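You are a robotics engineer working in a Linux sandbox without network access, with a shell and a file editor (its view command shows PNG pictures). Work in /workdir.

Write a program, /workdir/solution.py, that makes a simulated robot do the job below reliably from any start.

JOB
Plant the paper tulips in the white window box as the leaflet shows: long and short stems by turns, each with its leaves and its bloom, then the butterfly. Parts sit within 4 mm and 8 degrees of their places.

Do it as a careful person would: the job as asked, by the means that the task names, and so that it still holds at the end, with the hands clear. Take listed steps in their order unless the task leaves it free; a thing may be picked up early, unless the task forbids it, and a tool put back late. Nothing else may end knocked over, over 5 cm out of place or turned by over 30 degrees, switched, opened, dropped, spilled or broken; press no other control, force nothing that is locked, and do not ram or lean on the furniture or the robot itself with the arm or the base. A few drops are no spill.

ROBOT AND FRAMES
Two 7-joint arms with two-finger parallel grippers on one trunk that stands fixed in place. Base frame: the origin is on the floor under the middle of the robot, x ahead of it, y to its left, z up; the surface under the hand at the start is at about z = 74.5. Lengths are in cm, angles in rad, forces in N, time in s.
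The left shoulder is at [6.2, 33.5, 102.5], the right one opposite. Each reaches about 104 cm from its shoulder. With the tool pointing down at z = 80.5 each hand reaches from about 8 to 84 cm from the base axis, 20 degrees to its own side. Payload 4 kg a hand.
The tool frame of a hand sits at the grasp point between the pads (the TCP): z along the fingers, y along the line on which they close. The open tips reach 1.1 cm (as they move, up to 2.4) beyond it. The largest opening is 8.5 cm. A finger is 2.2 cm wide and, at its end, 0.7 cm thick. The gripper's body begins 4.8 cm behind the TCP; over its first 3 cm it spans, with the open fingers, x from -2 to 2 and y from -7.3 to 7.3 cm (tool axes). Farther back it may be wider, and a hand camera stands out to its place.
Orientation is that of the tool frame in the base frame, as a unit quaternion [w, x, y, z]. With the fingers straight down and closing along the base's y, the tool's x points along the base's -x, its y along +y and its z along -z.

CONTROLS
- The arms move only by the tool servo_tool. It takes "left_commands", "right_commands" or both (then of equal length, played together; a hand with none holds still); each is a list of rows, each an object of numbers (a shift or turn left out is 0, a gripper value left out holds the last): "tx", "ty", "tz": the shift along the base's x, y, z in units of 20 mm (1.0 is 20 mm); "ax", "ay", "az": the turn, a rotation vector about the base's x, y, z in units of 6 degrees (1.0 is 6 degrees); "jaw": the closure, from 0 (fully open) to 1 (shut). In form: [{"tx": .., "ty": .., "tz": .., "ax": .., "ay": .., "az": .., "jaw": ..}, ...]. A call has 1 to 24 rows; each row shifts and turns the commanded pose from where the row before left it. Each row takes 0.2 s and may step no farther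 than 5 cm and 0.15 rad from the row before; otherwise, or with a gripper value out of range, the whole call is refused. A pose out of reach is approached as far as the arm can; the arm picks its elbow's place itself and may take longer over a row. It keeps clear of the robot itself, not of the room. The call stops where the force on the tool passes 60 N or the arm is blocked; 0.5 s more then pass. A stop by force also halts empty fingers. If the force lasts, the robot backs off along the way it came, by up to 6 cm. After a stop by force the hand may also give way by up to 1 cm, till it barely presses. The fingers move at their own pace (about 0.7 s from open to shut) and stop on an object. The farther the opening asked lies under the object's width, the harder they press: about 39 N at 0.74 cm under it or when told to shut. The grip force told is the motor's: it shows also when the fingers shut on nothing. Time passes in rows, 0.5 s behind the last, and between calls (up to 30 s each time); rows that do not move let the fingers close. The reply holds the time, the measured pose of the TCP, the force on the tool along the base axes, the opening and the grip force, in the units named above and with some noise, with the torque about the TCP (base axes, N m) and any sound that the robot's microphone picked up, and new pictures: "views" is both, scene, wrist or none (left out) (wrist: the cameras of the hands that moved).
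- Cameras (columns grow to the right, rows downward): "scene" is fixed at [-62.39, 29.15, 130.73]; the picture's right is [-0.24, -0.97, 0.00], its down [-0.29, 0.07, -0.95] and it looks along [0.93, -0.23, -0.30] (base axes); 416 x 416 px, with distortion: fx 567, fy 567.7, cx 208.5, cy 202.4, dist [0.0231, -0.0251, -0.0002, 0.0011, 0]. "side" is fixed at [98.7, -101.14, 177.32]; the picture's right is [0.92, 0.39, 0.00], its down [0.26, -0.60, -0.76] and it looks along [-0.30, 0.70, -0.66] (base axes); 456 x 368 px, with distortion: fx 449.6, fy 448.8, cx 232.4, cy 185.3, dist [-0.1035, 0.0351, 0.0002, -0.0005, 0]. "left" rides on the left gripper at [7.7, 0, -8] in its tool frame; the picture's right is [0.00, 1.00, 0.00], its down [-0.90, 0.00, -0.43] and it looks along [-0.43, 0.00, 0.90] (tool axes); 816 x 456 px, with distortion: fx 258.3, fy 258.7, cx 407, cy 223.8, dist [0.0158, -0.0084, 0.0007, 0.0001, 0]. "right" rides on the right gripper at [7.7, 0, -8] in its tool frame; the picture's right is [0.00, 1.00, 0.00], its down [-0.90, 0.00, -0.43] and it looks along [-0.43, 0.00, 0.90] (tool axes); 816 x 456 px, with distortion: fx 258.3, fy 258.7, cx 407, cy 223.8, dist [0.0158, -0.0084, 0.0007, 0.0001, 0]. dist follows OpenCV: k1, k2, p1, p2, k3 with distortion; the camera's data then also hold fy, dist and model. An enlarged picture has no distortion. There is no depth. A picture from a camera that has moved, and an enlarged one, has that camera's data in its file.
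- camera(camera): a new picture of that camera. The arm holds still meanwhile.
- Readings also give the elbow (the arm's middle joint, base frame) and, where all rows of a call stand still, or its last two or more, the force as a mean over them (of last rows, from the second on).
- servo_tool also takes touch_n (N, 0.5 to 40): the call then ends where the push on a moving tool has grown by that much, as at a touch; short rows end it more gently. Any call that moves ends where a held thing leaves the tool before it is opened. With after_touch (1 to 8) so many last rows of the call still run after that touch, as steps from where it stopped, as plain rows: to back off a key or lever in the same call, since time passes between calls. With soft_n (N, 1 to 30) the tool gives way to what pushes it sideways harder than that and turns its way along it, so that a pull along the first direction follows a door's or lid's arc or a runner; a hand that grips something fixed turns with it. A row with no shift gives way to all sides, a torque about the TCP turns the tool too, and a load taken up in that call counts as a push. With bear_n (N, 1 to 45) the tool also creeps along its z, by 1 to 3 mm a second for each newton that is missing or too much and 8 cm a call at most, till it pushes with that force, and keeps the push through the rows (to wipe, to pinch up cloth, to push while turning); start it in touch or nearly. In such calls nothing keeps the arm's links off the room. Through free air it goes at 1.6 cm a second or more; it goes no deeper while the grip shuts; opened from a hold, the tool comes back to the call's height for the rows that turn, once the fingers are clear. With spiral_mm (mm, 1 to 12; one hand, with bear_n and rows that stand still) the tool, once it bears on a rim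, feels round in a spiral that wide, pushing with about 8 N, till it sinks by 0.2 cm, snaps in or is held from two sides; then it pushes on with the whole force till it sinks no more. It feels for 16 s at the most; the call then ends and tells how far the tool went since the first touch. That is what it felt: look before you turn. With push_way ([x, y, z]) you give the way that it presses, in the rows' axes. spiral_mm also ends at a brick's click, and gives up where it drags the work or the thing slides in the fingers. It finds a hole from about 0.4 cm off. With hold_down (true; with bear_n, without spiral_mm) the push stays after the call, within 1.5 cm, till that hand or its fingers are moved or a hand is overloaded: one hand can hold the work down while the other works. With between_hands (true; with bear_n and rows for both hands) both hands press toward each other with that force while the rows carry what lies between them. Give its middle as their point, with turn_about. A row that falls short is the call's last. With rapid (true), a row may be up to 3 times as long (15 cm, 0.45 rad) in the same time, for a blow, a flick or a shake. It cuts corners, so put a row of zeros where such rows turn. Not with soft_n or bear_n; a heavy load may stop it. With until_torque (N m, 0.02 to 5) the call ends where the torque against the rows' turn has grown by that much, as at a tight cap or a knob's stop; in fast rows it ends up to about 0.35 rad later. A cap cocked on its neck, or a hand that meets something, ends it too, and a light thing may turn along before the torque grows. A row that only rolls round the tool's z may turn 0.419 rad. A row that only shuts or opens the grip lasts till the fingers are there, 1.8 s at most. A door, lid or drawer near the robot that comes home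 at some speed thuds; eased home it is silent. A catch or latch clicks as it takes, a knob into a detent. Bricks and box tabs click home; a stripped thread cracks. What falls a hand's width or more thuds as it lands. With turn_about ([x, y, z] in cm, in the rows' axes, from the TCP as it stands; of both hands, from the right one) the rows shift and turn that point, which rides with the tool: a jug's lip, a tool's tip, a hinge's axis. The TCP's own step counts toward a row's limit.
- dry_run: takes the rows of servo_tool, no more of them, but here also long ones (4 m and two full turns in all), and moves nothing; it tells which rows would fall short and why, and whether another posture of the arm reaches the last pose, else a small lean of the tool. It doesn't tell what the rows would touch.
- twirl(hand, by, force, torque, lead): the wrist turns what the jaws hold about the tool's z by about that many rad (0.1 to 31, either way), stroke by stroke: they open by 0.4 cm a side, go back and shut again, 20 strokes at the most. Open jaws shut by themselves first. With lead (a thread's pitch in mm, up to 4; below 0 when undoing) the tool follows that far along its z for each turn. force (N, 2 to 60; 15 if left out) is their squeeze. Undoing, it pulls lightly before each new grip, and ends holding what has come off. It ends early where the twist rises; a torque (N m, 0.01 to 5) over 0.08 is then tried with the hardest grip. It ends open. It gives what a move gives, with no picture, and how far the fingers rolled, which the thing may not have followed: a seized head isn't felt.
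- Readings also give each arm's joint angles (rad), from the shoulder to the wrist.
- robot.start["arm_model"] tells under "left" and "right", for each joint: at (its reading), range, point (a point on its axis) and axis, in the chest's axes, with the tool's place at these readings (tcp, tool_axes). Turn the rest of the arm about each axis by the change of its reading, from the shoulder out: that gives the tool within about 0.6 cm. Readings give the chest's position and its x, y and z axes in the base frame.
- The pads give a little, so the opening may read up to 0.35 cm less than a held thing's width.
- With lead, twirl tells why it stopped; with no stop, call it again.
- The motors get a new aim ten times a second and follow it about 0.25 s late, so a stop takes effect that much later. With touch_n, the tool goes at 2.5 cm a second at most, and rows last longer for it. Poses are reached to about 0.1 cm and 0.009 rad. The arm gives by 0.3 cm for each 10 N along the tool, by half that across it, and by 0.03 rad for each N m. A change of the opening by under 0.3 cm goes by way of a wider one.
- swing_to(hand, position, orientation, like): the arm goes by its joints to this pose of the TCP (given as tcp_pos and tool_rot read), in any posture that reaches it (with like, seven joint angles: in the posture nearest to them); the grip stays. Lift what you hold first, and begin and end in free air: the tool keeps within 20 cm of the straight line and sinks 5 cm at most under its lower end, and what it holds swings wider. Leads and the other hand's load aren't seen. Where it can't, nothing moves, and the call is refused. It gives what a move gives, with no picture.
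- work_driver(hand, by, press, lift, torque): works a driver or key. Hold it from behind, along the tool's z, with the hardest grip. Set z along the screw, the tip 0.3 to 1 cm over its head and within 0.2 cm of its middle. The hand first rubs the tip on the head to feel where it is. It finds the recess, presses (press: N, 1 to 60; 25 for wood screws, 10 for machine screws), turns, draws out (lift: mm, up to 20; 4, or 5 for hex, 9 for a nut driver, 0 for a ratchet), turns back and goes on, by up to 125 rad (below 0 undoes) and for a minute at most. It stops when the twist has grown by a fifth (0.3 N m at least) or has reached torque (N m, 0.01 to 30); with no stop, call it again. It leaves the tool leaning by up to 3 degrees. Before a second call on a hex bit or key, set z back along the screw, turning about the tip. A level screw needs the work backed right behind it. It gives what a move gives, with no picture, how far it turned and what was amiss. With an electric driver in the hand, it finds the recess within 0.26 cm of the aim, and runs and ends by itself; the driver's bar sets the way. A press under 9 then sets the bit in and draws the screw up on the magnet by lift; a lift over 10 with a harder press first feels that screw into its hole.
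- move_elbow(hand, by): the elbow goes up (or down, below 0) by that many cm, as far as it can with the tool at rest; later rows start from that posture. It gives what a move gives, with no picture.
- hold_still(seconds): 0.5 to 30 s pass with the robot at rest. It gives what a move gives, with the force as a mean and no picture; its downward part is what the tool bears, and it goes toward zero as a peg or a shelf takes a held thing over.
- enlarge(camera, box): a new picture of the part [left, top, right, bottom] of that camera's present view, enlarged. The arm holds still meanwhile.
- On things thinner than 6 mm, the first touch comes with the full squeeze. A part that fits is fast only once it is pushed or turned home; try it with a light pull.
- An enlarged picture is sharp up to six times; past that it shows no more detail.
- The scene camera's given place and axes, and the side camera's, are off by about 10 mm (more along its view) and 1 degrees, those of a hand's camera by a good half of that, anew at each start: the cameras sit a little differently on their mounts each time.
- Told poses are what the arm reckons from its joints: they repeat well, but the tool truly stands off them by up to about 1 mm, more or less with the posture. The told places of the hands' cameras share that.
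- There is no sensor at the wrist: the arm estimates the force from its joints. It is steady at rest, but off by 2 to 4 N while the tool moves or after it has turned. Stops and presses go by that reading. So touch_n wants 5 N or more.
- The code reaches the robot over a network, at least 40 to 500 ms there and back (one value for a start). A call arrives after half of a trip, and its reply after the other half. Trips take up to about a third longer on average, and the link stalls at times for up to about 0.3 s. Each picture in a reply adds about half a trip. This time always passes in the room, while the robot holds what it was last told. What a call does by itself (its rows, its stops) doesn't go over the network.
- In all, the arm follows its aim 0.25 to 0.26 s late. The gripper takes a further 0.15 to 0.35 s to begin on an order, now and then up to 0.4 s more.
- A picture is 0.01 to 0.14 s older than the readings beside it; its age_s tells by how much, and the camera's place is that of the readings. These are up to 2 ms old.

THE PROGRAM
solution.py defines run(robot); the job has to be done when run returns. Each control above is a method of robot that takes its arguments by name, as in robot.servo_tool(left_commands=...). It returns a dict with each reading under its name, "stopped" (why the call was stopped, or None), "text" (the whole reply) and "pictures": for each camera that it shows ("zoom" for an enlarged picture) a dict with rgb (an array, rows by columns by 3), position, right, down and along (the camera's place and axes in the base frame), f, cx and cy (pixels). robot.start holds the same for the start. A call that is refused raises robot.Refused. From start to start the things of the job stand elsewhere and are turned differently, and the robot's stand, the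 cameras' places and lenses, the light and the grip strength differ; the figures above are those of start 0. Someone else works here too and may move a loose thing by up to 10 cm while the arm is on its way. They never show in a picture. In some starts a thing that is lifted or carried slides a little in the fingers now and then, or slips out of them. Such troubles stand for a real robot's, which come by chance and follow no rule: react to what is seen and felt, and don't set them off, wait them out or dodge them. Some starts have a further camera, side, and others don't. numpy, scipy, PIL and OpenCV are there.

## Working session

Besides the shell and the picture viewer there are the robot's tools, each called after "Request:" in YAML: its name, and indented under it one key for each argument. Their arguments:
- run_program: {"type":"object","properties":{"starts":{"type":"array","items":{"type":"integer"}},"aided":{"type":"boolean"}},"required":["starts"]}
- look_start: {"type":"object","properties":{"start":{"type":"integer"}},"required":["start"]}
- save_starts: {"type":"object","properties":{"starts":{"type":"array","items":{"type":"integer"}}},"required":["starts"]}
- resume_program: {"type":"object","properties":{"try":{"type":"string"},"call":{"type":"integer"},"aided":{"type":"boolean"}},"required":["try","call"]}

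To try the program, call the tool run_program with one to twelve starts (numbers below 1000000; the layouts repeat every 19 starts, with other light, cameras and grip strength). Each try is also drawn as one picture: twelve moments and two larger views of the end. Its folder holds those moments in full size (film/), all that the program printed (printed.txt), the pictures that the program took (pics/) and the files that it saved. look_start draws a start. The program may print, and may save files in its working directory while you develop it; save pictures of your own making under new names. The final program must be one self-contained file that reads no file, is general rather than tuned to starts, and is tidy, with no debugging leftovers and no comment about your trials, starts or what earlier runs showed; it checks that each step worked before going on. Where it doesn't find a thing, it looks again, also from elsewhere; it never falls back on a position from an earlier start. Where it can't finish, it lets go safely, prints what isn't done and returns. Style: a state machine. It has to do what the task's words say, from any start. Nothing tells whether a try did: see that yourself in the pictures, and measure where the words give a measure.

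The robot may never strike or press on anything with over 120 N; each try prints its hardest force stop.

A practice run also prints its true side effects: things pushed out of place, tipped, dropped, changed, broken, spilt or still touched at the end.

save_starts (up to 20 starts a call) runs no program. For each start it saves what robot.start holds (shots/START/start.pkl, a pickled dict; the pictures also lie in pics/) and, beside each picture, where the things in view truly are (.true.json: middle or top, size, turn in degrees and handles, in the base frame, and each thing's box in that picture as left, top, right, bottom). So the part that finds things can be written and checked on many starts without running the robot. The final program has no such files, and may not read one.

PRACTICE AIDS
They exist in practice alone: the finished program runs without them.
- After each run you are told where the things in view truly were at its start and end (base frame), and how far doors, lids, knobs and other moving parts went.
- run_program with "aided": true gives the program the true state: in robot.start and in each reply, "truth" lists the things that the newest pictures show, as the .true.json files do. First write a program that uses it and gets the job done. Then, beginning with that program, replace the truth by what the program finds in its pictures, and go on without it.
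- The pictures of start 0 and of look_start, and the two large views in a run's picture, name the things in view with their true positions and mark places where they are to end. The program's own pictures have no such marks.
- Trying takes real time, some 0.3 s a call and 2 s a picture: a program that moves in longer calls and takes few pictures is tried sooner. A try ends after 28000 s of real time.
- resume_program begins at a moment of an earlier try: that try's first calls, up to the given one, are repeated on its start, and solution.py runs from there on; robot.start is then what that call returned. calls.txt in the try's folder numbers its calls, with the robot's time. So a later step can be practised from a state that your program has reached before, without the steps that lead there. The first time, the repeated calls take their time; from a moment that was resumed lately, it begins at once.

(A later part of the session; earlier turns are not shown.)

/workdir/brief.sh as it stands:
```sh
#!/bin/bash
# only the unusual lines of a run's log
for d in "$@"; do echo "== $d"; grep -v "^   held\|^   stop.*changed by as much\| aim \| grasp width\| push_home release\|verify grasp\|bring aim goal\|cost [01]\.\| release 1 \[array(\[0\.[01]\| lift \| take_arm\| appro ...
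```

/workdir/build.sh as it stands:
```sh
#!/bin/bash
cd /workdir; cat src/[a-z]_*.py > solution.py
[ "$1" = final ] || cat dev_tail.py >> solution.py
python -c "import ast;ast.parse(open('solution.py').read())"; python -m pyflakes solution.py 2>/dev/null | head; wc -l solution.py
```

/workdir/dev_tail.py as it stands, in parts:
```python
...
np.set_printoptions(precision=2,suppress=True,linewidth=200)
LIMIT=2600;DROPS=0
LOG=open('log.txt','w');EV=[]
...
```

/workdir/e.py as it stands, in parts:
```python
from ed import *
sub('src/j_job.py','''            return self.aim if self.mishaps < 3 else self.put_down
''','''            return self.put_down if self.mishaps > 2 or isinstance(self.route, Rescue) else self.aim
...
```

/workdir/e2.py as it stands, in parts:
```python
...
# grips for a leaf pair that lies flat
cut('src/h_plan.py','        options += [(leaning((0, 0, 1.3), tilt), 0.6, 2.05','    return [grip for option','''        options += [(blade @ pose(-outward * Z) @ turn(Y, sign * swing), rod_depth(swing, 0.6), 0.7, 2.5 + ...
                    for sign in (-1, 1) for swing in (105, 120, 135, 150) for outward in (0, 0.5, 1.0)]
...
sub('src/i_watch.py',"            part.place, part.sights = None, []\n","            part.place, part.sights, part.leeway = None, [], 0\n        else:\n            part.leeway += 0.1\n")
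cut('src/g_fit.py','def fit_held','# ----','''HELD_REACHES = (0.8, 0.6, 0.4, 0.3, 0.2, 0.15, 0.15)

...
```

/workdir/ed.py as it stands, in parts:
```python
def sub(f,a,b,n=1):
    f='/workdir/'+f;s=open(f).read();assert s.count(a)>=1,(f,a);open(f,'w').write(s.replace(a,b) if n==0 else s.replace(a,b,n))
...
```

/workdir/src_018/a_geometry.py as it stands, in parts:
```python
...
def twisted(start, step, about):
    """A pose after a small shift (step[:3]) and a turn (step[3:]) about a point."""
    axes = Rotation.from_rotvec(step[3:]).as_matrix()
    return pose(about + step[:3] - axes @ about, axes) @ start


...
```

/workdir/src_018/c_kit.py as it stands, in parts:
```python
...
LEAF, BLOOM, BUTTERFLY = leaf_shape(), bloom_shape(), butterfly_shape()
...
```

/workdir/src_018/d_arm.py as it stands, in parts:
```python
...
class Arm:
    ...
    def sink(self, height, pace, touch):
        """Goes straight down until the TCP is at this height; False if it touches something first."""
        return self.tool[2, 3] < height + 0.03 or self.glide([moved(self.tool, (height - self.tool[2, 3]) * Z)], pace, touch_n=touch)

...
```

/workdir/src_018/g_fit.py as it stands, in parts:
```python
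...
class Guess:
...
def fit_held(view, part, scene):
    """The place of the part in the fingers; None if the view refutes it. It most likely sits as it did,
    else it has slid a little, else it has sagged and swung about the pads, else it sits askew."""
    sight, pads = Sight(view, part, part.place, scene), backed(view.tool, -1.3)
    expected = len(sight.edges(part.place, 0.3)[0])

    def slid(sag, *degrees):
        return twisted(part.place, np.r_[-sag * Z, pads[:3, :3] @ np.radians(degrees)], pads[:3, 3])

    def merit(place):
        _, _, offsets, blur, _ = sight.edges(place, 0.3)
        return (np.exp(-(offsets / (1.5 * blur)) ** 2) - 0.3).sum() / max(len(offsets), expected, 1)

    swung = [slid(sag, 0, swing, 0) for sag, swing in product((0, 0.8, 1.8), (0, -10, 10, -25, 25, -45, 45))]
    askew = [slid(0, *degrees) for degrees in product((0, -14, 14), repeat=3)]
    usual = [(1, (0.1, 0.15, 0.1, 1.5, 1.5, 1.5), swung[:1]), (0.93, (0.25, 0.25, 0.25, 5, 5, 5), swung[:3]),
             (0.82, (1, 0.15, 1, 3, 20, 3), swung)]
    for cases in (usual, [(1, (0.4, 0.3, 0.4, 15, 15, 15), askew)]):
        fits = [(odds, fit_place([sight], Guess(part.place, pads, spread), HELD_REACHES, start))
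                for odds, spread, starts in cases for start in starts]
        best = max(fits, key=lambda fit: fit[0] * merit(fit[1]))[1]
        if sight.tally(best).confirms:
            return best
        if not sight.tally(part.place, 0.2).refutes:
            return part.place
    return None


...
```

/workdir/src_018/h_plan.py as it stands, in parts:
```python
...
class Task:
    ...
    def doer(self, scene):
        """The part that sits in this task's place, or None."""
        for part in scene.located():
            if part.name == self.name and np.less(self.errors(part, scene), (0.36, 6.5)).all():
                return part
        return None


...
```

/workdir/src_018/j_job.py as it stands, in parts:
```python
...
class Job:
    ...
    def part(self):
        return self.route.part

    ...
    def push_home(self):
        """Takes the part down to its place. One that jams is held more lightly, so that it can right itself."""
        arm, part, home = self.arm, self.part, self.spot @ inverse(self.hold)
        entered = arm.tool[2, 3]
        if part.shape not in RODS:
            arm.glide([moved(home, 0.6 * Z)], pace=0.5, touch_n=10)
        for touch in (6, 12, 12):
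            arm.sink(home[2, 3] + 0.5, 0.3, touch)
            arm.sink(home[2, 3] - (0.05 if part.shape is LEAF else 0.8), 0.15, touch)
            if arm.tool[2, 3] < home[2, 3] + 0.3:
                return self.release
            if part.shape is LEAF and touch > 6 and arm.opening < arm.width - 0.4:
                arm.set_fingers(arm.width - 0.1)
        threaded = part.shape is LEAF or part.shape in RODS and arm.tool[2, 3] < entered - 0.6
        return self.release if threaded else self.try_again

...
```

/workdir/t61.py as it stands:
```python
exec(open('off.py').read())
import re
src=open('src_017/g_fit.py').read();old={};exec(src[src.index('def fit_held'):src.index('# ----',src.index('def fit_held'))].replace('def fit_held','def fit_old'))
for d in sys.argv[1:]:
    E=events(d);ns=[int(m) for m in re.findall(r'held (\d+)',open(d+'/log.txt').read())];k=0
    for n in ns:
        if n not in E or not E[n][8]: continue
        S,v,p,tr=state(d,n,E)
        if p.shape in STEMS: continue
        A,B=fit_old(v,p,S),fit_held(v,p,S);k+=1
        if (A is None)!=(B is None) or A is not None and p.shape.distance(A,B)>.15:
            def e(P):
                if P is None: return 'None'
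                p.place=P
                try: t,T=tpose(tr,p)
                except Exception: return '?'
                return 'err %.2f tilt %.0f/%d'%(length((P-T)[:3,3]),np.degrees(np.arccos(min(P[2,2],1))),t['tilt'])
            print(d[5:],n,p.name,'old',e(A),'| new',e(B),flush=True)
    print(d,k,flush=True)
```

```bash
cd /workdir && python t62.py
```

```text
-1 -0.1 5 turn at release rms 0.6 max 1  final rms 0.4 max 1
-0.1 -0.03 37 turn at release rms 0.6 max 1  final rms 0.7 max 2
-0.03 0.03 93 turn at release rms 1.0 max 5  final rms 0.7 max 4
0.03 0.1 57 turn at release rms 1.6 max 6  final rms 1.5 max 5
0.1 0.2 17 turn at release rms 1.1 max 3  final rms 0.6 max 2
0.2 9 3 turn at release rms 1.2 max 2  final rms 0.0 max 0
[ 4.00e-02  1.10e-01  3.60e+00  4.00e+00  0.00e+00  6.00e+00  2.55e+00
  2.90e+01 -8.80e+01] 014_start14
[ 5.00e-02  1.10e-01  3.40e+00  6.00e+00  1.00e+00  8.00e+00  2.55e+00
  2.90e+01 -8.90e+01] 014_start14
[ 1.00e-01  7.00e-02  1.90e+00 -3.00e+00  0.00e+00  2.00e+00  2.55e+00
  4.20e+01  9.30e+01] 015_start8
[2.00e-02 1.00e-01 7.00e-01 3.00e+00 4.00e+00 0.00e+00 2.55e+00 2.90e+01
 9.00e+01] 017_start18
[ 5.00e-02  1.20e-01  1.40e+00 -5.00e+00 -4.00e+00  5.00e+00  2.55e+00
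  3.00e+01 -9.10e+01] 017_start18
[ 6.00e-02  9.00e-02  3.20e+00  1.00e+00  4.00e+00  6.00e+00  2.55e+00
  3.00e+01 -9.00e+01] 017_start18
[-3.00e-02  5.00e-02  1.60e+00 -4.00e+00 -2.00e+00  3.00e+00  2.55e+00
  4.20e+01  9.10e+01] 017_start3
[ 4.00e-02  1.90e-01  3.80e+00  4.00e+00  5.00e+00  1.00e+00  2.55e+00
  2.90e+01 -8.80e+01] 018_start14
[ 7.00e-02 -0.00e+00 -1.20e+00  0.00e+00 -3.00e+00  2.00e+00  2.55e+00
  4.10e+01  8.70e+01] 019_start22
[ 0.00e+00 -3.00e-02  1.90e+00 -5.00e+00  0.00e+00  2.00e+00  2.55e+00
  4.20e+01  9.20e+01] 019_start23
[ 3.00e-02  1.90e-01  4.00e+00 -4.00e+00 -5.00e+00  1.00e+00  2.55e+00
  3.00e+01  8.90e+01] 019_start27
[ 5.00e-02 -0.00e+00  3.40e+00 -4.00e+00 -1.00e+00  1.00e+00  2.55e+00
  4.20e+01  9.20e+01] 019_start32
f -9 0 45 turn at release rms 0.7
f 0 1.5 103 turn at release rms 0.8
f 1.5 3 45 turn at release rms 1.4
f 3 20 19 turn at release rms 2.4
```

```bash
cd /workdir && cat > /tmp/e1.py <<'EOF'
from ed import *
sub('src/h_plan.py',"(0.36, 6.5)","(0.36, 6)")
sub('src/j_job.py',"arm.sink(home[2, 3] - (0.05 if part.shape is LEAF else 0.8), 0.15, touch)","arm.sink(home[2, 3] + (0.05 if part.shape is LEAF else -0.8), 0.15, touch)")
sub('src/g_fit.py','''    else it has slid a little, else it has sagged and swung about the pads, else it sits askew."""''',
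'''    else it has slid a little, else it has sagged and swung about the pads, else it sits askew or has slid far."""''')
sub('src/g_fit.py','''    def slid(sag, *degrees):
        return twisted(part.place, np.r_[-sag * Z, pads[:3, :3] @ np.radians(degrees)], pads[:3, 3])
''','''    def slid(shift, *degrees):
        return twisted(part.place, np.r_[shift, pads[:3, :3] @ np.radians(degrees)], pads[:3, 3])
''')
sub('src/g_fit.py','''    swung = [slid(sag, 0, swing, 0) for sag, swing in product((0, 0.8, 1.8), (0, -10, 10, -25, 25, -45, 45))]
    askew = [slid(0, *degrees) for degrees in product((0, -14, 14), repeat=3)]
    usual = [(1, (0.1, 0.15, 0.1, 1.5, 1.5, 1.5), swung[:1]), (0.93, (0.25, 0.25, 0.25, 5, 5, 5), swung[:3]),
             (0.82, (1, 0.15, 1, 3, 20, 3), swung)]
    for cases in (usual, [(1, (0.4, 0.3, 0.4, 15, 15, 15), askew)]):
''','''    swung = [slid(-sag * Z, 0, swing, 0) for sag, swing in product((0, 0.8, 1.8), (0, -10, 10, -25, 25, -45, 45))]
    askew = [slid(0 * Z, *degrees) for degrees in product((0, -14, 14), repeat=3)]
    far = [slid(pads[:3, :3] @ (x, 0, z), 0, swing, 0) for x, z, swing in product((-1.5, 0, 1.5), (-1.2, 0, 1.2), (-30, 0, 30))]
    usual = [(1, (0.1, 0.15, 0.1, 1.5, 1.5, 1.5), swung[:1]), (0.93, (0.25, 0.25, 0.25, 5, 5, 5), swung[:3]),
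             (0.82, (1, 0.15, 1, 3, 20, 3), swung)]
    unusual = [(1, (0.4, 0.3, 0.4, 15, 15, 15), askew), (0.9, (2, 0.15, 2, 3, 35, 3), far)]
    for cases in (usual, unusual):
''')
EOF
python /tmp/e1.py 2>&1 || PYTHONPATH=. python /tmp/e1.py; ./build.sh; sed -i 's/src_017/src_018/' t61.py; export OMP_NUM_THREADS=1; timeout 550 python t61.py runs/019_start20 runs/019_start25 runs/019_start34
```

```text
2576 solution.py
019_start20 495 orange bloom old None | new err 0.20 tilt 29/33
019_start20 496 orange bloom old None | new err 0.23 tilt 33/33
019_start20 500 orange bloom old None | new err 0.20 tilt 29/33
019_start20 501 orange bloom old None | new err 0.23 tilt 33/33
019_start20 505 orange bloom old None | new err 0.17 tilt 29/33
019_start20 506 orange bloom old None | new err 0.17 tilt 31/33
runs/019_start20 39
runs/019_start25 24
runs/019_start34 27
```

```bash
cd /workdir && sed -i 's/^LIMIT=2600;DROPS=0/LIMIT=3600;DROPS=4/' dev_tail.py && ./build.sh && rm -rf src_020 && cp -r src src_020
```

```text
2576 solution.py
```

Request:
run_program:
  starts: [37,38,39,40,41,42]
  aided: true

```text
start 37: the program ran to its end; ended at 1085 s after 513 calls; force stops 0; side effects: none; picture: runs/020_start37/film.png
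truly, at the start (base frame, cm): long paper stem middle [37.7, 12.5, 83.4], turned -90.0 degrees; paper leaf pair middle [24.2, -46.4, 78.9], turned 41.0 degrees; red paper tulip middle [32.8, -21.7, 77.9], turned 177.0 degrees; short paper stem middle [27.7, 12.5, 81.9], turned -90.0 degrees; paper leaf pair middle [33.0, -37.9, 78.9], turned 97.0 degrees; yellow paper tulip middle [31.9, 5.4, 77.9], turned -135.0 degrees; long paper stem middle [42.7, 12.5, 83.4], turned -90.0 degrees; paper leaf pair middle [34.6, -30.5, 78.9], turned 174.0 degrees; pink paper tulip middle [29.3, -29.0, 77.9], turned -90.0 degrees; short paper stem middle [32.7, 12.5, 81.9], turned -90.0 degrees; paper leaf pair middle [34.3, -49.8, 78.9], turned 111.0 degrees; purple paper tulip middle [25.2, 1.8, 77.9], turned -7.0 degrees; long paper stem middle [47.7, 12.5, 83.4], turned -90.0 degrees; paper leaf pair middle [49.8, -41.1, 78.9], turned 146.0 degrees; orange paper tulip middle [29.3, -15.0, 77.9], turned -90.0 degrees; blue butterfly pick middle [33.5, -9.7, 75.9], turned 158.0 degrees
truly, at the end (base frame, cm): long paper stem middle [44.2, -23.5, 84.4], turned -119.0 degrees; paper leaf pair middle [44.2, -12.5, 83.4], turned -173.0 degrees; red paper tulip middle [44.2, -1.5, 92.9], turned 0.0 degrees; short paper stem middle [44.2, -18.0, 82.9], turned -98.0 degrees; paper leaf pair middle [44.2, -23.5, 83.4], turned 91.0 degrees; yellow paper tulip middle [44.6, -6.6, 89.9], turned -89.0 degrees; long paper stem middle [44.3, -1.5, 84.4], turned -86.0 degrees; paper leaf pair middle [44.3, -18.0, 83.4], turned -90.0 degrees; pink paper tulip middle [44.3, -12.5, 92.9], turned 0.0 degrees; short paper stem middle [44.4, -6.8, 82.9], turned -78.0 degrees; paper leaf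 pair middle [44.3, -6.9, 83.4], turned 90.0 degrees; purple paper tulip middle [44.2, -18.0, 89.9], turned 0.0 degrees; long paper stem middle [44.3, -12.4, 84.4], turned -97.0 degrees; paper leaf pair middle [44.2, -1.5, 83.4], turned 89.0 degrees; orange paper tulip middle [44.2, -23.5, 92.9], turned 180.0 degrees; blue butterfly pick middle [43.7, -29.2, 82.3], turned -90.0 degrees
Not done: leaf pair at hole 3

start 38: the program ran to its end; ended at 1291 s after 647 calls; force stops 0; side effects: none; picture: runs/020_start38/film.png
truly, at the start (base frame, cm): long paper stem middle [42.6, 10.8, 83.4], turned -45.0 degrees; paper leaf pair middle [81.0, -33.6, 78.9], turned -104.0 degrees; red paper tulip middle [67.1, -20.4, 77.9], turned 24.0 degrees; short paper stem middle [35.5, 3.7, 81.9], turned -45.0 degrees; paper leaf pair middle [74.5, -24.9, 78.9], turned 61.0 degrees; yellow paper tulip middle [46.5, -10.5, 77.9], turned -154.0 degrees; long paper stem middle [46.1, 14.3, 83.4], turned -45.0 degrees; paper leaf pair middle [89.6, -28.6, 78.9], turned 47.0 degrees; pink paper tulip middle [69.6, -28.4, 77.9], turned -28.0 degrees; short paper stem middle [39.1, 7.2, 81.9], turned -45.0 degrees; paper leaf pair middle [96.7, -11.0, 78.9], turned -75.0 degrees; purple paper tulip middle [50.0, -17.5, 77.9], turned 146.0 degrees; long paper stem middle [49.7, 17.9, 83.4], turned -45.0 degrees; paper leaf pair middle [94.5, -24.5, 78.9], turned 52.0 degrees; orange paper tulip middle [57.1, -18.8, 77.9], turned 157.0 degrees; blue butterfly pick middle [50.4, 24.4, 75.9], turned 130.0 degrees
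truly, at the end (base frame, cm): long paper stem middle [72.6, -10.1, 84.4], turned -43.0 degrees; paper leaf pair middle [61.0, 1.6, 83.4], turned -44.0 degrees; red paper tulip middle [57.1, 5.5, 92.9], turned -46.0 degrees; short paper stem middle [61.0, 1.6, 82.9], turned -53.0 degrees; paper leaf pair middle [68.8, -6.2, 83.4], turned 135.0 degrees; yellow paper tulip middle [61.0, 1.5, 89.9], turned -132.0 degrees; long paper stem middle [57.1, 5.5, 84.4], turned -57.0 degrees; paper leaf pair middle [57.1, 5.4, 83.4], turned 135.0 degrees; pink paper tulip middle [64.9, -2.4, 92.9], turned -45.0 degrees; short paper stem middle [68.8, -6.2, 82.9], turned -43.0 degrees; paper leaf pair middle [72.6, -10.1, 83.4], turned 134.0 degrees; purple paper tulip middle [68.7, -6.2, 89.9], turned 134.0 degrees; long paper stem middle [64.9, -2.3, 84.4], turned -52.0 degrees; paper leaf pair middle [64.9, -2.3, 83.4], turned 135.0 degrees; orange paper tulip middle [72.6, -10.1, 92.9], turned 135.0 degrees; blue butterfly pick middle [76.3, -14.5, 82.3], turned -45.0 degrees
The window box is planted.

start 39: the program ran to its end; ended at 1518 s after 695 calls; force stops 0; side effects: none; picture: runs/020_start39/film.png
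truly, at the start (base frame, cm): long paper stem middle [46.1, 14.3, 83.4], turned -45.0 degrees; paper leaf pair middle [76.4, -22.6, 78.9], turned 120.0 degrees; red paper tulip middle [64.5, -16.1, 77.9], turned -45.0 degrees; short paper stem middle [39.1, 7.2, 81.9], turned -45.0 degrees; paper leaf pair middle [91.3, -28.8, 78.9], turned 164.0 degrees; yellow paper tulip middle [44.5, 1.6, 77.9], turned 143.0 degrees; long paper stem middle [49.7, 17.9, 83.4], turned -45.0 degrees; paper leaf pair middle [78.3, 1.3, 78.9], turned -131.0 degrees; pink paper tulip middle [61.5, -21.4, 77.9], turned 99.0 degrees; short paper stem middle [42.6, 10.8, 81.9], turned -45.0 degrees; paper leaf pair middle [86.3, -17.5, 78.9], turned 149.0 degrees; purple paper tulip middle [55.0, 0.6, 77.9], turned -87.0 degrees; long paper stem middle [53.2, 21.4, 83.4], turned -45.0 degrees; paper leaf pair middle [99.8, -7.2, 78.9], turned 172.0 degrees; orange paper tulip middle [57.9, -14.2, 77.9], turned 161.0 degrees; blue butterfly pick middle [72.1, 7.2, 75.9], turned -158.0 degrees
truly, at the end (base frame, cm): long paper stem middle [60.6, 9.0, 84.4], turned -47.0 degrees; paper leaf pair middle [60.6, 9.0, 83.4], turned 133.0 degrees; red paper tulip middle [60.6, 9.0, 92.9], turned 45.0 degrees; short paper stem middle [72.3, -2.7, 82.9], turned -52.0 degrees; paper leaf pair middle [72.3, -2.7, 83.4], turned 135.0 degrees; yellow paper tulip middle [64.5, 5.2, 89.9], turned 135.0 degrees; long paper stem middle [76.2, -6.6, 84.4], turned -46.0 degrees; paper leaf pair middle [68.4, 1.3, 83.4], turned 134.0 degrees; pink paper tulip middle [68.4, 1.3, 92.9], turned 134.0 degrees; short paper stem middle [64.5, 5.1, 82.9], turned -38.0 degrees; paper leaf pair middle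 [64.5, 5.1, 83.4], turned 135.0 degrees; purple paper tulip middle [72.3, -2.7, 89.9], turned -45.0 degrees; long paper stem middle [68.4, 1.2, 84.4], turned -39.0 degrees; paper leaf pair middle [76.1, -6.5, 83.4], turned 135.0 degrees; orange paper tulip middle [76.2, -6.6, 92.9], turned 45.0 degrees; blue butterfly pick middle [79.9, -10.9, 82.3], turned -45.0 degrees
The window box is planted.

start 40: the program ran to its end; ended at 1386 s after 609 calls; force stops 0; side effects: none; picture: runs/020_start40/film.png
truly, at the start (base frame, cm): long paper stem middle [42.6, 17.9, 83.4], turned -45.0 degrees; paper leaf pair middle [84.1, -31.7, 78.0], turned -46.0 degrees; red paper tulip middle [58.5, -16.2, 77.9], turned -176.0 degrees; short paper stem middle [35.5, 10.8, 81.9], turned -45.0 degrees; paper leaf pair middle [73.3, -29.7, 78.9], turned 47.0 degrees; yellow paper tulip middle [53.1, 5.0, 77.9], turned -73.0 degrees; long paper stem middle [46.1, 21.4, 83.4], turned -45.0 degrees; paper leaf pair middle [90.7, -22.6, 78.9], turned 69.0 degrees; pink paper tulip middle [67.2, -22.8, 77.9], turned -83.0 degrees; short paper stem middle [39.1, 14.3, 81.9], turned -45.0 degrees; paper leaf pair middle [73.3, -16.3, 78.9], turned 67.0 degrees; purple paper tulip middle [49.3, -4.9, 77.9], turned -68.0 degrees; long paper stem middle [49.7, 24.9, 83.4], turned -45.0 degrees; paper leaf pair middle [91.8, -13.0, 78.9], turned -62.0 degrees; orange paper tulip middle [62.7, -8.3, 77.9], turned 29.0 degrees; blue butterfly pick middle [52.6, 36.5, 75.8], turned -123.0 degrees
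truly, at the end (base frame, cm): long paper stem middle [57.1, 12.5, 84.4], turned -34.0 degrees; paper leaf pair middle [64.8, 4.8, 83.4], turned -45.0 degrees; red paper tulip middle [57.1, 12.5, 92.9], turned 134.0 degrees; short paper stem middle [61.0, 8.7, 82.9], turned -38.0 degrees; paper leaf pair middle [72.7, -3.0, 83.4], turned 136.0 degrees; yellow paper tulip middle [61.0, 8.7, 89.9], turned -45.0 degrees; long paper stem middle [64.9, 4.8, 84.4], turned -67.0 degrees; paper leaf pair middle [57.0, 12.5, 83.4], turned 135.0 degrees; pink paper tulip middle [64.8, 4.8, 92.9], turned -135.0 degrees; short paper stem middle [77.1, 6.7, 75.9], turned 51.0 degrees; paper leaf pair middle [60.9, 8.6, 83.4], turned 134.0 degrees; purple paper tulip middle [49.3, -4.9, 77.9], turned -68.0 degrees; long paper stem middle [72.7, -3.0, 84.4], turned -11.0 degrees; paper leaf pair middle [94.7, -12.1, 77.5], turned -62.0 degrees; orange paper tulip middle [72.7, -2.9, 92.9], turned 45.0 degrees; blue butterfly pick middle [76.3, -7.4, 82.3], turned -45.0 degrees
Not done: short stem at hole 4, leaf pair at hole 4, purple bloom at hole 4

start 41: the program ran to its end; ended at 1437 s after 736 calls; force stops 0; side effects: none; picture: runs/020_start41/film.png
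truly, at the start (base frame, cm): long paper stem middle [57.8, 12.5, 83.4], turned -90.0 degrees; paper leaf pair middle [56.7, -41.0, 78.9], turned -178.0 degrees; red paper tulip middle [53.3, -23.1, 77.9], turned -71.0 degrees; short paper stem middle [47.7, 12.5, 81.9], turned -90.0 degrees; paper leaf pair middle [64.8, -35.4, 78.9], turned 101.0 degrees; yellow paper tulip middle [54.6, 3.8, 77.9], turned 155.0 degrees; long paper stem middle [62.7, 12.5, 83.4], turned -90.0 degrees; paper leaf pair middle [42.5, -49.0, 78.9], turned -167.0 degrees; pink paper tulip middle [43.5, -30.1, 77.9], turned -76.0 degrees; short paper stem middle [52.7, 12.5, 81.9], turned -90.0 degrees; paper leaf pair middle [42.9, -17.1, 78.9], turned 20.0 degrees; purple paper tulip middle [52.5, -7.6, 77.9], turned 134.0 degrees; long paper stem middle [67.7, 12.5, 83.4], turned -90.0 degrees; paper leaf pair middle [68.5, -47.2, 78.9], turned -19.0 degrees; orange paper tulip middle [54.9, -14.9, 77.9], turned -166.0 degrees; blue butterfly pick middle [56.4, 16.5, 75.9], turned 94.0 degrees
truly, at the end (base frame, cm): long paper stem middle [64.2, -23.5, 84.4], turned -106.0 degrees; paper leaf pair middle [64.2, -7.0, 83.4], turned 89.0 degrees; red paper tulip middle [64.2, -1.4, 92.9], turned 180.0 degrees; short paper stem middle [64.3, -18.0, 82.9], turned 96.0 degrees; paper leaf pair middle [64.2, -23.5, 83.4], turned 90.0 degrees; yellow paper tulip middle [64.2, -7.0, 89.9], turned -180.0 degrees; long paper stem middle [64.3, -1.5, 84.4], turned -101.0 degrees; paper leaf pair middle [64.2, -18.0, 83.4], turned 89.0 degrees; pink paper tulip middle [64.3, -12.5, 92.9], turned -90.0 degrees; short paper stem middle [64.2, -7.0, 82.9], turned -79.0 degrees; paper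 leaf pair middle [64.2, -1.5, 83.4], turned 91.0 degrees; purple paper tulip middle [64.3, -18.0, 89.9], turned 179.0 degrees; long paper stem middle [64.3, -12.5, 84.4], turned -94.0 degrees; paper leaf pair middle [64.2, -12.5, 83.4], turned -90.0 degrees; orange paper tulip middle [64.2, -23.6, 92.9], turned -92.0 degrees; blue butterfly pick middle [63.7, -29.2, 82.3], turned -93.0 degrees
The window box is planted.

start 42: the program ran to its end; ended at 1340 s after 525 calls; force stops 0; side effects: none; picture: runs/020_start42/film.png
truly, at the start (base frame, cm): long paper stem middle [46.1, 7.2, 83.4], turned -45.0 degrees; paper leaf pair middle [74.3, -30.2, 78.9], turned 138.0 degrees; red paper tulip middle [64.8, -15.6, 77.9], turned 86.0 degrees; short paper stem middle [39.1, 0.2, 81.9], turned -45.0 degrees; paper leaf pair middle [85.8, -43.8, 78.0], turned 47.0 degrees; yellow paper tulip middle [45.0, -12.0, 77.9], turned 43.0 degrees; long paper stem middle [49.7, 10.8, 83.4], turned -45.0 degrees; paper leaf pair middle [91.8, -19.8, 78.9], turned 27.0 degrees; pink paper tulip middle [73.9, -22.8, 77.9], turned -162.0 degrees; short paper stem middle [42.6, 3.7, 81.9], turned -45.0 degrees; paper leaf pair middle [91.5, -36.3, 78.9], turned 97.0 degrees; purple paper tulip middle [56.4, -9.8, 77.9], turned 74.0 degrees; long paper stem middle [53.2, 14.3, 83.4], turned -45.0 degrees; paper leaf pair middle [104.7, -20.8, 78.9], turned -52.0 degrees; orange paper tulip middle [55.2, -20.7, 77.9], turned 12.0 degrees; blue butterfly pick middle [63.8, 20.5, 76.0], turned -124.0 degrees
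truly, at the end (base frame, cm): long paper stem middle [76.2, -13.6, 84.4], turned -44.0 degrees; paper leaf pair middle [64.5, -2.0, 83.4], turned 134.0 degrees; red paper tulip middle [60.6, 2.0, 92.9], turned 45.0 degrees; short paper stem middle [64.5, -2.0, 82.9], turned -58.0 degrees; paper leaf pair middle [68.4, -5.9, 83.4], turned 135.0 degrees; yellow paper tulip middle [64.5, -1.9, 89.9], turned 44.0 degrees; long paper stem middle [60.6, 2.0, 84.4], turned -49.0 degrees; paper leaf pair middle [72.3, -9.7, 83.4], turned -45.0 degrees; pink paper tulip middle [68.4, -5.8, 92.9], turned 135.0 degrees; short paper stem middle [72.3, -9.7, 82.9], turned -54.0 degrees; paper leaf pair middle [60.6, 1.9, 83.4], turned 135.0 degrees; purple paper tulip middle [72.3, -9.7, 89.9], turned 44.0 degrees; long paper stem middle [68.4, -5.9, 84.4], turned -45.0 degrees; paper leaf pair middle [76.2, -13.6, 83.4], turned -45.0 degrees; orange paper tulip middle [76.2, -13.5, 92.9], turned -45.0 degrees; blue butterfly pick middle [79.8, -18.0, 82.3], turned -44.0 degrees
The window box is planted.
```

```bash
cd /workdir; W=200 ./brief.sh runs/020_start37 runs/020_start40
```

```text
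== runs/020_start37
5 94s survey missing [] kit [44.23 -1.51 75.44] -90.04 cam [0.23 0.51 0.34] [-0.16 -0.72  0.62] cpu 61
   FORCED DROP long stem [-0.  -0.  23.7]
PRINT aim: the long stem has slipped out
55 153s choose -> inspect [('long stem', array([-0., -0., 16.]))] 
55 176s inspect missing [] 
109 256s release 1 [array([0., 0.])] err [-0.09 -0.01  0.04] tilt 0.0/0 yaw -105/-119.0 
   FORCED DROP short stem [ 5.5  0.1 20.7]
PRINT aim: the short stem has slipped out
128 287s choose -> inspect [('short stem', array([ 5.5,  0. , 14.4]))] 
128 320s inspect missing [] 
254 528s choose -> inspect [('yellow bloom', array([ -6.9, -12.3,   2.5]))] 
254 540s inspect missing [] 
301 612s release 1 [array([0.  , 0.09])] err [ 0.02 -0.01  0.04] tilt 0.0/0 yaw -90/-90.0 
326 653s verify choose err [-2.91  5.91  0.05] tilt 0.0/0 yaw -2/-169.0 
327 653s choose -> inspect [('red bloom', array([ 20.2, -11.4,   2.4]))] 
327 679s inspect missing [] 
   sound 349 ['heard: thud']
   FORCED DROP red bloom [ 9.1 -2.8 30. ]
347 701s bring SETBACK stopped on the way (forced drop)
PRINT bring: stopped on the way (forced drop)
353 706s choose -> inspect [('red bloom', array([ 8.7, -2.9, 28.6]))] 
353 728s inspect missing [] cpu 4
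364 728s choose -> inspect [('leaf pair', array([11. , -0. ,  7.3]))] 
364 755s inspect missing [] cpu 4
373 755s choose -> inspect [('yellow bloom', array([ 5.5,  0. , 14.4]))] 
373 782s inspect missing [] 
383 782s choose -> inspect [('leaf pair', array([11. ,  0. ,  7.3]))] 
383 802s inspect missing [] 
392 802s choose SETBACK no way to fetch a leaf pair
PRINT choose: no way to fetch a leaf pair
392 802s choose red bloom [14.3 -9.7  2. ] cost 3.2 right w 3.55 tilt 29 az 45 up 0.00 cpu 3
   FORCED DROP red bloom [ 1.4  0.  21.3]
463 928s choose butterfly [  7.3 -10.4   0.8] cost 6.3 right w 0.8 tilt 53 az -1 up 0.12 cpu 25
490 1019s choose -> inspect [('long stem', array([11. , -0. ,  9.1])), ('long stem', array([ 0., -0.,  9.])), ('long stem', array([22. , -0. ,  9.1])), ('short stem', array([16.5, -0. ,  7.5])), ('sho
490 1065s inspect missing [] cpu 10
509 1065s choose -> finish [] 
PRINT Not done: leaf pair at hole 3
== runs/020_start40
5 71s survey missing [] kit [56.93 12.64 75.39] -44.88 cam [-0.07  0.04  0.18] [-0.17  0.24 -0.13] cpu 55
   FORCED DROP long stem [-6.9  1.5 22. ]
41 120s bring SETBACK stopped on the way (forced drop)
PRINT bring: stopped on the way (forced drop)
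47 124s choose -> inspect [('long stem', array([-6.9,  1.7, 14.4]))] 
47 134s inspect missing [] 
   FORCED DROP long stem [-0.1 -0.3 23.7]
PRINT aim: the long stem has slipped out
70 167s choose -> inspect [('long stem', array([-0.1,  0. , 16.1]))] 
70 176s inspect missing [] 
   refused 87 swing_to it found no way there; nothing moved
   refused 88 swing_to it found no way there; nothing moved
   refused 90 swing_to it found no way there; nothing moved
   refused 92 swing_to it found no way there; nothing moved
   refused 94 swing_to it found no way there; nothing moved
   refused 95 swing_to it found no way there; nothing moved
109 224s choose -> inspect [('short stem', array([-13.9, -11.5,   6.5]))] 
109 244s inspect missing [] 
120 244s choose long stem [-8.3 11.4  0.6] cost 11.6 left w 1.0 tilt 6 az -132 up 0.01 
143 326s verify choose err [-0.24  0.13  0.13] tilt 89.5/90 yaw 178/177.0 
144 326s choose -> inspect [('long stem', array([-8.3, 11.4,  0.6]))] 
144 349s inspect missing [] 
154 349s choose -> inspect [('long stem', array([-8. , 11.5,  0.5]))] 
   refused 159 swing_to it found no way there; nothing moved
154 376s inspect missing [] 
166 376s choose long stem [-7.9 11.4  0.8] cost 6.9 left w 1.0 tilt 3 az 45 up 0.00 
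183 412s choose -> inspect [('long stem', array([22., -0.,  9.])), ('long stem', array([11. , -0. ,  9.1]))] 
183 432s inspect missing ['long stem'] cpu 9
193 432s choose -> inspect [('long stem', array([ 0. , -0. ,  9.1]))] 
193 464s inspect missing [] cpu 5
   sound 237 ['heard: thud']
   FORCED DROP short stem [15.3 -1.2 32.4]
235 543s bring SETBACK stopped on the way (forced drop)
PRINT bring: stopped on the way (forced drop)
240 546s choose -> inspect [('short stem', array([15.6, -1. , 26.2]))] 
   noway 0 241
240 557s inspect missing ['short stem'] cpu 6
247 557s choose -> hunt [] 
247 596s hunt missing ['short stem'] cpu 10
258 596s choose -> hunt [] 
258 620s hunt missing ['short stem'] cpu 10
267 620s choose -> hunt [] 
267 647s hunt missing [] cpu 12
   FORCED DROP leaf pair [42.7  4.7 12.8]
285 678s bring SETBACK stopped on the way (forced drop)
PRINT bring: stopped on the way (forced drop)
291 682s choose -> inspect [('leaf pair', array([43.5,  7.3,  9.8]))] 
291 694s inspect missing [] 
298 694s choose -> inspect [('short stem', array([16.5, -0. ,  7.5]))] 
298 720s inspect missing [] cpu 5
331 766s choose -> inspect [('short stem', array([16.5, -0. ,  7.5]))] 
331 779s inspect missing [] cpu 4
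382 872s choose -> inspect [('short stem', array([16.5, -0. ,  7.5]))] 
382 883s inspect missing [] 
389 883s choose -> inspect [('short stem', array([18.3,  9.9,  0.7]))] 
389 895s inspect missing [] 
396 895s choose SETBACK no way to fetch a short stem
PRINT choose: no way to fetch a short stem
440 985s release 1 [array([0.  , 0.19])] err [-0.18  0.06 -0.01] tilt 0.0/0 yaw 45/-45.0 
516 1109s choose butterfly [-21.1  13.5   0.7] cost 10.7 left w 0.8 tilt 16 az 0 up 0.06 cpu 28
523 1159s verify choose err [-0.14 -0.12  0.16] tilt 86.5/86 yaw 56/-123.0 
524 1159s choose -> inspect [('butterfly', array([-21.1,  13.5,   0.7]))] 
524 1194s inspect missing [] 
537 1194s choose butterfly [-20.9  13.8   0.8] cost 10.6 left w 0.8 tilt 18 az -3 up 0.04 cpu 26
553 1257s release 1 [] err [ 0.02 -0.22 -0.15] tilt 7.4/2 yaw 160/-14.0 
560 1273s verify choose err [ 0.03 -0.2  -0.15] tilt 7.2/2 yaw 159/-14.0 
561 1273s choose -> inspect [('butterfly', array([-13.2,  -7.2,   6.9]))] 
561 1285s inspect missing [] 
589 1334s choose -> inspect [('long stem', array([ 0. , -0. ,  9.1])), ('long stem', array([22., -0.,  9.])), ('long stem', array([11. , -0. ,  9.1])), ('short stem', array([ 5.5, -0. ,  7.3])), ('lea
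589 1370s inspect missing [] cpu 6
605 1370s choose -> finish [] 
PRINT Not done: short stem at hole 4, leaf pair at hole 4, purple bloom at hole 4
```

```bash
cd /workdir && cat off.py; cat t59.py; cat t63.py; grep -n "" runs/020_start40/log.txt | sed -n '/FORCED DROP short/,/no way to fetch/p' | cut -c1-200 | grep -v "held\|stop " | head -70
```

```text
import glob,pickle,json,time,sys,types
exec(''.join(open(f).read() for f in sorted(glob.glob('/workdir/src/[a-z]_*.py'))))
np.set_printoptions(precision=2,suppress=True,linewidth=190)
def truth(s):
    T={}
    for f in glob.glob(f'/workdir/shots/{s%19}/pics/*.true.json'):
        for t in json.load(open(f))['things']: T[(t['name'],tuple(t['centre']))]=t
    return list(T.values())
def true_kit(s):
    st=[t for t in truth(s) if t['name']=='short paper stem'];yaw=st[0]['yaw'];R=turn(Z,yaw)
    c=np.mean([t['centre'] for t in st],0);c[2]=75.4
    return moved(R,c+carry(R,(14,14,0)))
def mkviews(L,arm):
    V=[]
    for d in L:
        v=View.__new__(View);v.__dict__.update({k:x for k,x in d.items() if k!='tool'});v.arm=arm;V.append(v)
    return V
def load(d,cal=True):
    arm=types.SimpleNamespace(camera_error=np.eye(4),side='right')
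    V=mkviews(pickle.load(open(d+'/wide.pkl','rb')),arm);S=Scene();S.kit=find_kit(V[0])
    if cal and S.kit is not None: S.kit=calibrate(arm,V,S.kit,HOLES,False)
    return S,V,arm
RUNS=[d for d in sorted(glob.glob('/workdir/runs/01[01]_*')) if not d.endswith(('t10','t14'))]
def num(d): return int(d.split('start')[-1])
def save(name,ims,cols,scale=1.0):
    ims=[cv2.resize(np.ascontiguousarray(i[...,::-1]),None,fx=scale,fy=scale,interpolation=cv2.INTER_AREA if scale<1 else cv2.INTER_CUBIC) for i in ims]
    H=max(i.shape[0] for i in ims);W=max(i.shape[1] for i in ims);M=np.zeros(((len(ims)+cols-1)//cols*H,cols*W,3),np.uint8)
    for k,i in enumerate(ims): M[k//cols*H:k//cols*H+i.shape[0],k%cols*W:k%cols*W+i.shape[1]]=i
    cv2.imwrite('/workdir/tmp/'+name,M)
def true_parts(s):
    out=[]
    for t in truth(s):
        n=t['name'];sh=LONG_STEM if 'long' in n else SHORT_STEM if 'short' in n else LEAF if 'leaf' in n else BLOOM if 'tulip' in n else BUTTERFLY
        col='green' if sh in (LONG_STEM,SHORT_STEM,LEAF) else n.split()[0]
        P=moved(turn(Z,t['yaw']),np.array(t['centre'])-t['size'][2]/2*Z) if t['tilt']<5 else None
        p=Part(n,sh,col,P);p.t=t;out.append(p)
    return out
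def sil(v,shape,P,pieces=None):
    m=np.zeros(v.rgb.shape[:2],np.uint8)
    for pc in (pieces or shape.pieces):
        cv2.fillConvexPoly(m,cv2.convexHull(np.round(v.project(carry(P,pc))[0]*16).astype(np.int32)),1,shift=4)
    return m
def found(d):
    S,V,arm=load(d);S.kit,pl=pickle.load(open(f'/workdir/tmp/found{num(d)}.pkl','rb'))
    for p,P in zip(S.parts,pl): p.place=P
    return S,V,arm
def crop(v,S,p,P,c=None,span=9,px=220,masks=True):
    c=carry(P,p.shape.middle) if c is None else c
    q,dep=v.project(c);h=span*v.focal/dep;k=px/2/h
    if not v.contains(q,-10): return None
    M=np.array([[k,0,px/2-k*q[0]],[0,k,px/2-k*q[1]]]);im=cv2.warpAffine(v.rgb,M,(px,px),flags=cv2.INTER_CUBIC)
    if masks:
        m=cv2.warpAffine((v.mask(p.colour)*255+v.mask('wood')*(p.shape is BUTTERFLY)*120).astype(np.uint8),M,(px,px),flags=cv2.INTER_NEAREST)
    if P is not None:
        si=Sight(v,p,P,S);pts,n,o,b,sh=si.edges(P,.45)
        for a,oo,bb in zip(v.project(pts)[0]@M[:,:2].T+M[:,2],o,b): cv2.circle(im,tuple(np.round(a).astype(int).tolist()),1,(255,255,255) if abs(oo)<.05+1.5*bb else (255,0,0),-1)
        t=si.tally(P);cv2.putText(im,'%d/%d %.2f'%(t.agreeing,t.failing,t.shown),(2,12),0,.45,(255,255,0),1)
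    return np.vstack([im,np.dstack([m]*3)]) if masks else im
def events(d):
    import os
    out={}
    for e in pickle.load(open(d+'/ev.pkl','rb')):
        if e[0]=='view': out[e[1]]=e
    return out
def state(d,n,E=None):
    e=(E or events(d))[n];_,n,vd,side,kit,pl,ce,pi,tr=e[:9]
    arm=types.SimpleNamespace(camera_error=ce,side=side);v=mkviews([vd],arm)[0]
    f=sorted(glob.glob(d+'/pics/*_zoom.png'),key=lambda f:int(f.split('/')[-1].split('_')[0]))[sorted(E or events(d)).index(n)];v.rgb=cv2.imread(f)[...,::-1].copy();v.n=n
    S=Scene();S.kit=kit
    for p,P in zip(S.parts,pl): p.place=P
    return S,v,(S.parts[pi] if pi is not None else None),tr
def tpose(tr,part):
    T=tr['things'] if isinstance(tr,dict) else tr
    key={'long':'long','shor':'short','leaf':'leaf','butt':'butterfly'}.get(part.name[:4],part.colour)
    c=carry(part.place,(part.shape.corners.min(0)+part.shape.corners.max(0))/2)
    t=min((t for t in T if key in t['name']),key=lambda t:length(np.array(t['centre'])-c))
    return t,moved(part.place,t['centre']-c)
def show(v,S,p,P,px=300,pad=1.25):
    q=v.project(carry(P,p.shape.corners))[0];c=(q.min(0)+q.max(0))/2;h=np.ptp(q,axis=0).max()/2*pad;k=px/2/h
    M=np.array([[k,0,px/2-k*c[0]],[0,k,px/2-k*c[1]]]);im=cv2.warpAffine(v.rgb,M,(px,px),flags=cv2.INTER_CUBIC)
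    si=Sight(v,p,P,S);pts,n,o,b,sh=si.edges(P,.45)
    for a,oo,bb in zip(v.project(pts)[0]@M[:,:2].T+M[:,2],o,b): cv2.circle(im,tuple(np.round(a).astype(int).tolist()),1,(255,255,255) if abs(oo)<.05+1.5*bb else (255,0,0),-1)
    t=si.tally(P);cv2.putText(im,'%d %d/%d %.2f'%(v.n,t.agreeing,t.failing,t.shown),(2,12),0,.45,(255,255,0),1)
    return im
def match_from(p,P,V,S): return Match(p,P,V,S)
"""reconsider on recorded inspect views: dir a b"""
exec(open('off.py').read())
def go(d,a,b,names=None):
    E=events(d);ns=[n for n in sorted(E) if a<n<=b]
    S,_,_,tr=state(d,ns[0],E);V=[state(d,n,E)[1] for n in ns]
    tr=E[ns[-1]][8]
    planted=[p for p in S.located() if S.mouth(p,p.place) is not None]
    old={p:p.place for p in S.located()}
    t0=time.process_time()
    reconsider(S,V,planted)
    print(d,ns,'cpu %.0f'%(time.process_time()-t0))
    for p in planted:
        if p.place is None: print('  LOST',p.name);continue
        try: t,P=tpose(tr,p)
        except Exception: t=None
        k=[np.array(T.errors(p,S)) for T in TASKS if T.name==p.name and T.errors(p,S)[0]<3]
        print('  ',p.name,carry(inverse(S.kit),p.middle).round(1),'moved %.2f'%p.shape.distance(old[p],p.place),len(p.sights),k,t and (t['yaw'],t['tilt']))
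a=sys.argv
for r in a[2:]: go(a[1],*map(int,r.split(':')))
exec(open('off.py').read())
d=sys.argv[1];E=events(d);ims=[]
for n in map(int,sys.argv[2:]):
    if n not in E: print('no',n,[k for k in E if abs(k-n)<4]);continue
    S,v,p,tr=state(d,n,E)
    t,Pt=tpose(tr,p);print(n,t['centre'],t['yaw'],t['tilt'],'model err',(p.place-Pt)[:3,3])
    ims+=[show(v,S,p,p.place,330,1.9)]
save('a.png',ims,3)
73:   FORCED DROP short stem [15.3 -1.2 32.4]
74:235 543s bring SETBACK stopped on the way (forced drop)
75:PRINT bring: stopped on the way (forced drop)
76:240 546s choose -> inspect [('short stem', array([15.6, -1. , 26.2]))] 
77:   noway 0 241
78:240 557s inspect missing ['short stem'] cpu 6
79:247 557s choose -> hunt [] 
80:247 596s hunt missing ['short stem'] cpu 10
81:258 596s choose -> hunt [] 
82:258 620s hunt missing ['short stem'] cpu 10
83:267 620s choose -> hunt [] 
84:267 647s hunt missing [] cpu 12
85:276 647s choose leaf pair [42.6  6.4  2.9] cost 0.3 right w 2.55 tilt 41 az 72 up 1.00 
86:277 661s verify grasp err [-0.2   0.13  0.1 ] tilt 0.1/0 yaw -62/-62.0 
87:278 668s grasp width 2.56 
89:   FORCED DROP leaf pair [42.7  4.7 12.8]
90:285 678s bring SETBACK stopped on the way (forced drop)
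91:PRINT bring: stopped on the way (forced drop)
92:291 682s choose -> inspect [('leaf pair', array([43.5,  7.3,  9.8]))] 
93:291 694s inspect missing [] 
94:298 694s choose -> inspect [('short stem', array([16.5, -0. ,  7.5]))] 
95:298 720s inspect missing [] cpu 5
96:310 720s choose leaf pair [48.5 -1.   2.8] cost 0.6 right w 2.55 tilt 41 az 23 up 1.00 
97:311 730s verify grasp err [-0.12  0.22  0.02] tilt 0.1/0 yaw -111/69.0 
98:312 737s grasp width 2.56 
100:319 746s bring aim goal tilt 42 az 90 
102:320 747s aim mouth [ 0.    0.   12.53] 
103:325 761s push_home release left [-0.07 -0.04  0.05] f [-0.2  0.3 -0.6] 
104:328 766s release 1 [array([0.05, 0.24])] err [-0.07  0.14  0.05] tilt 0.0/0 yaw -45/135.0 
105:331 766s choose -> inspect [('short stem', array([16.5, -0. ,  7.5]))] 
106:331 779s inspect missing [] cpu 4
107:338 779s choose leaf pair [31.8 -8.9  2.8] cost 0.8 right w 2.55 tilt 54 az 21 up 1.00 
108:340 790s verify grasp err [-0.14  0.17  0.04] tilt 0.1/0 yaw -113/67.0 
109:341 796s grasp width 2.56 
111:348 805s bring aim goal tilt 55 az 89 
113:349 806s aim mouth [-0.    0.    9.35] 
114:353 818s push_home release left [-0.01 -0.03  0.09] f [ 0.3 -0.2 -0.2] 
115:356 822s release 1 [array([0.09, 0.38])] err [-0.08  0.16  0.09] tilt 0.0/0 yaw -45/135.0 
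116:359 822s choose leaf pair [ 50.3 -12.1   2. ] cost 1.0 right w 2.55 tilt 15 az 89 up 1.00 
117:363 839s verify grasp err [-0.05  0.19  0.04] tilt 0.2/0 yaw -45/-46.0 
118:364 845s grasp width 2.56 
120:371 853s bring aim goal tilt 14 az 90 
122:372 854s aim mouth [ 0.    0.   12.55] 
123:376 868s push_home release left [-0.02  0.01 -0.07] f [ 0.9 -0.9  0.6] 
124:379 872s release 1 [array([0.07, 0.37])] err [-0.08  0.07 -0.07] tilt 0.0/0 yaw -45/-45.0 
125:382 872s choose -> inspect [('short stem', array([16.5, -0. ,  7.5]))] 
126:382 883s inspect missing [] 
127:389 883s choose -> inspect [('short stem', array([18.3,  9.9,  0.7]))] 
128:389 895s inspect missing [] 
129:396 895s choose SETBACK no way to fetch a short stem
```

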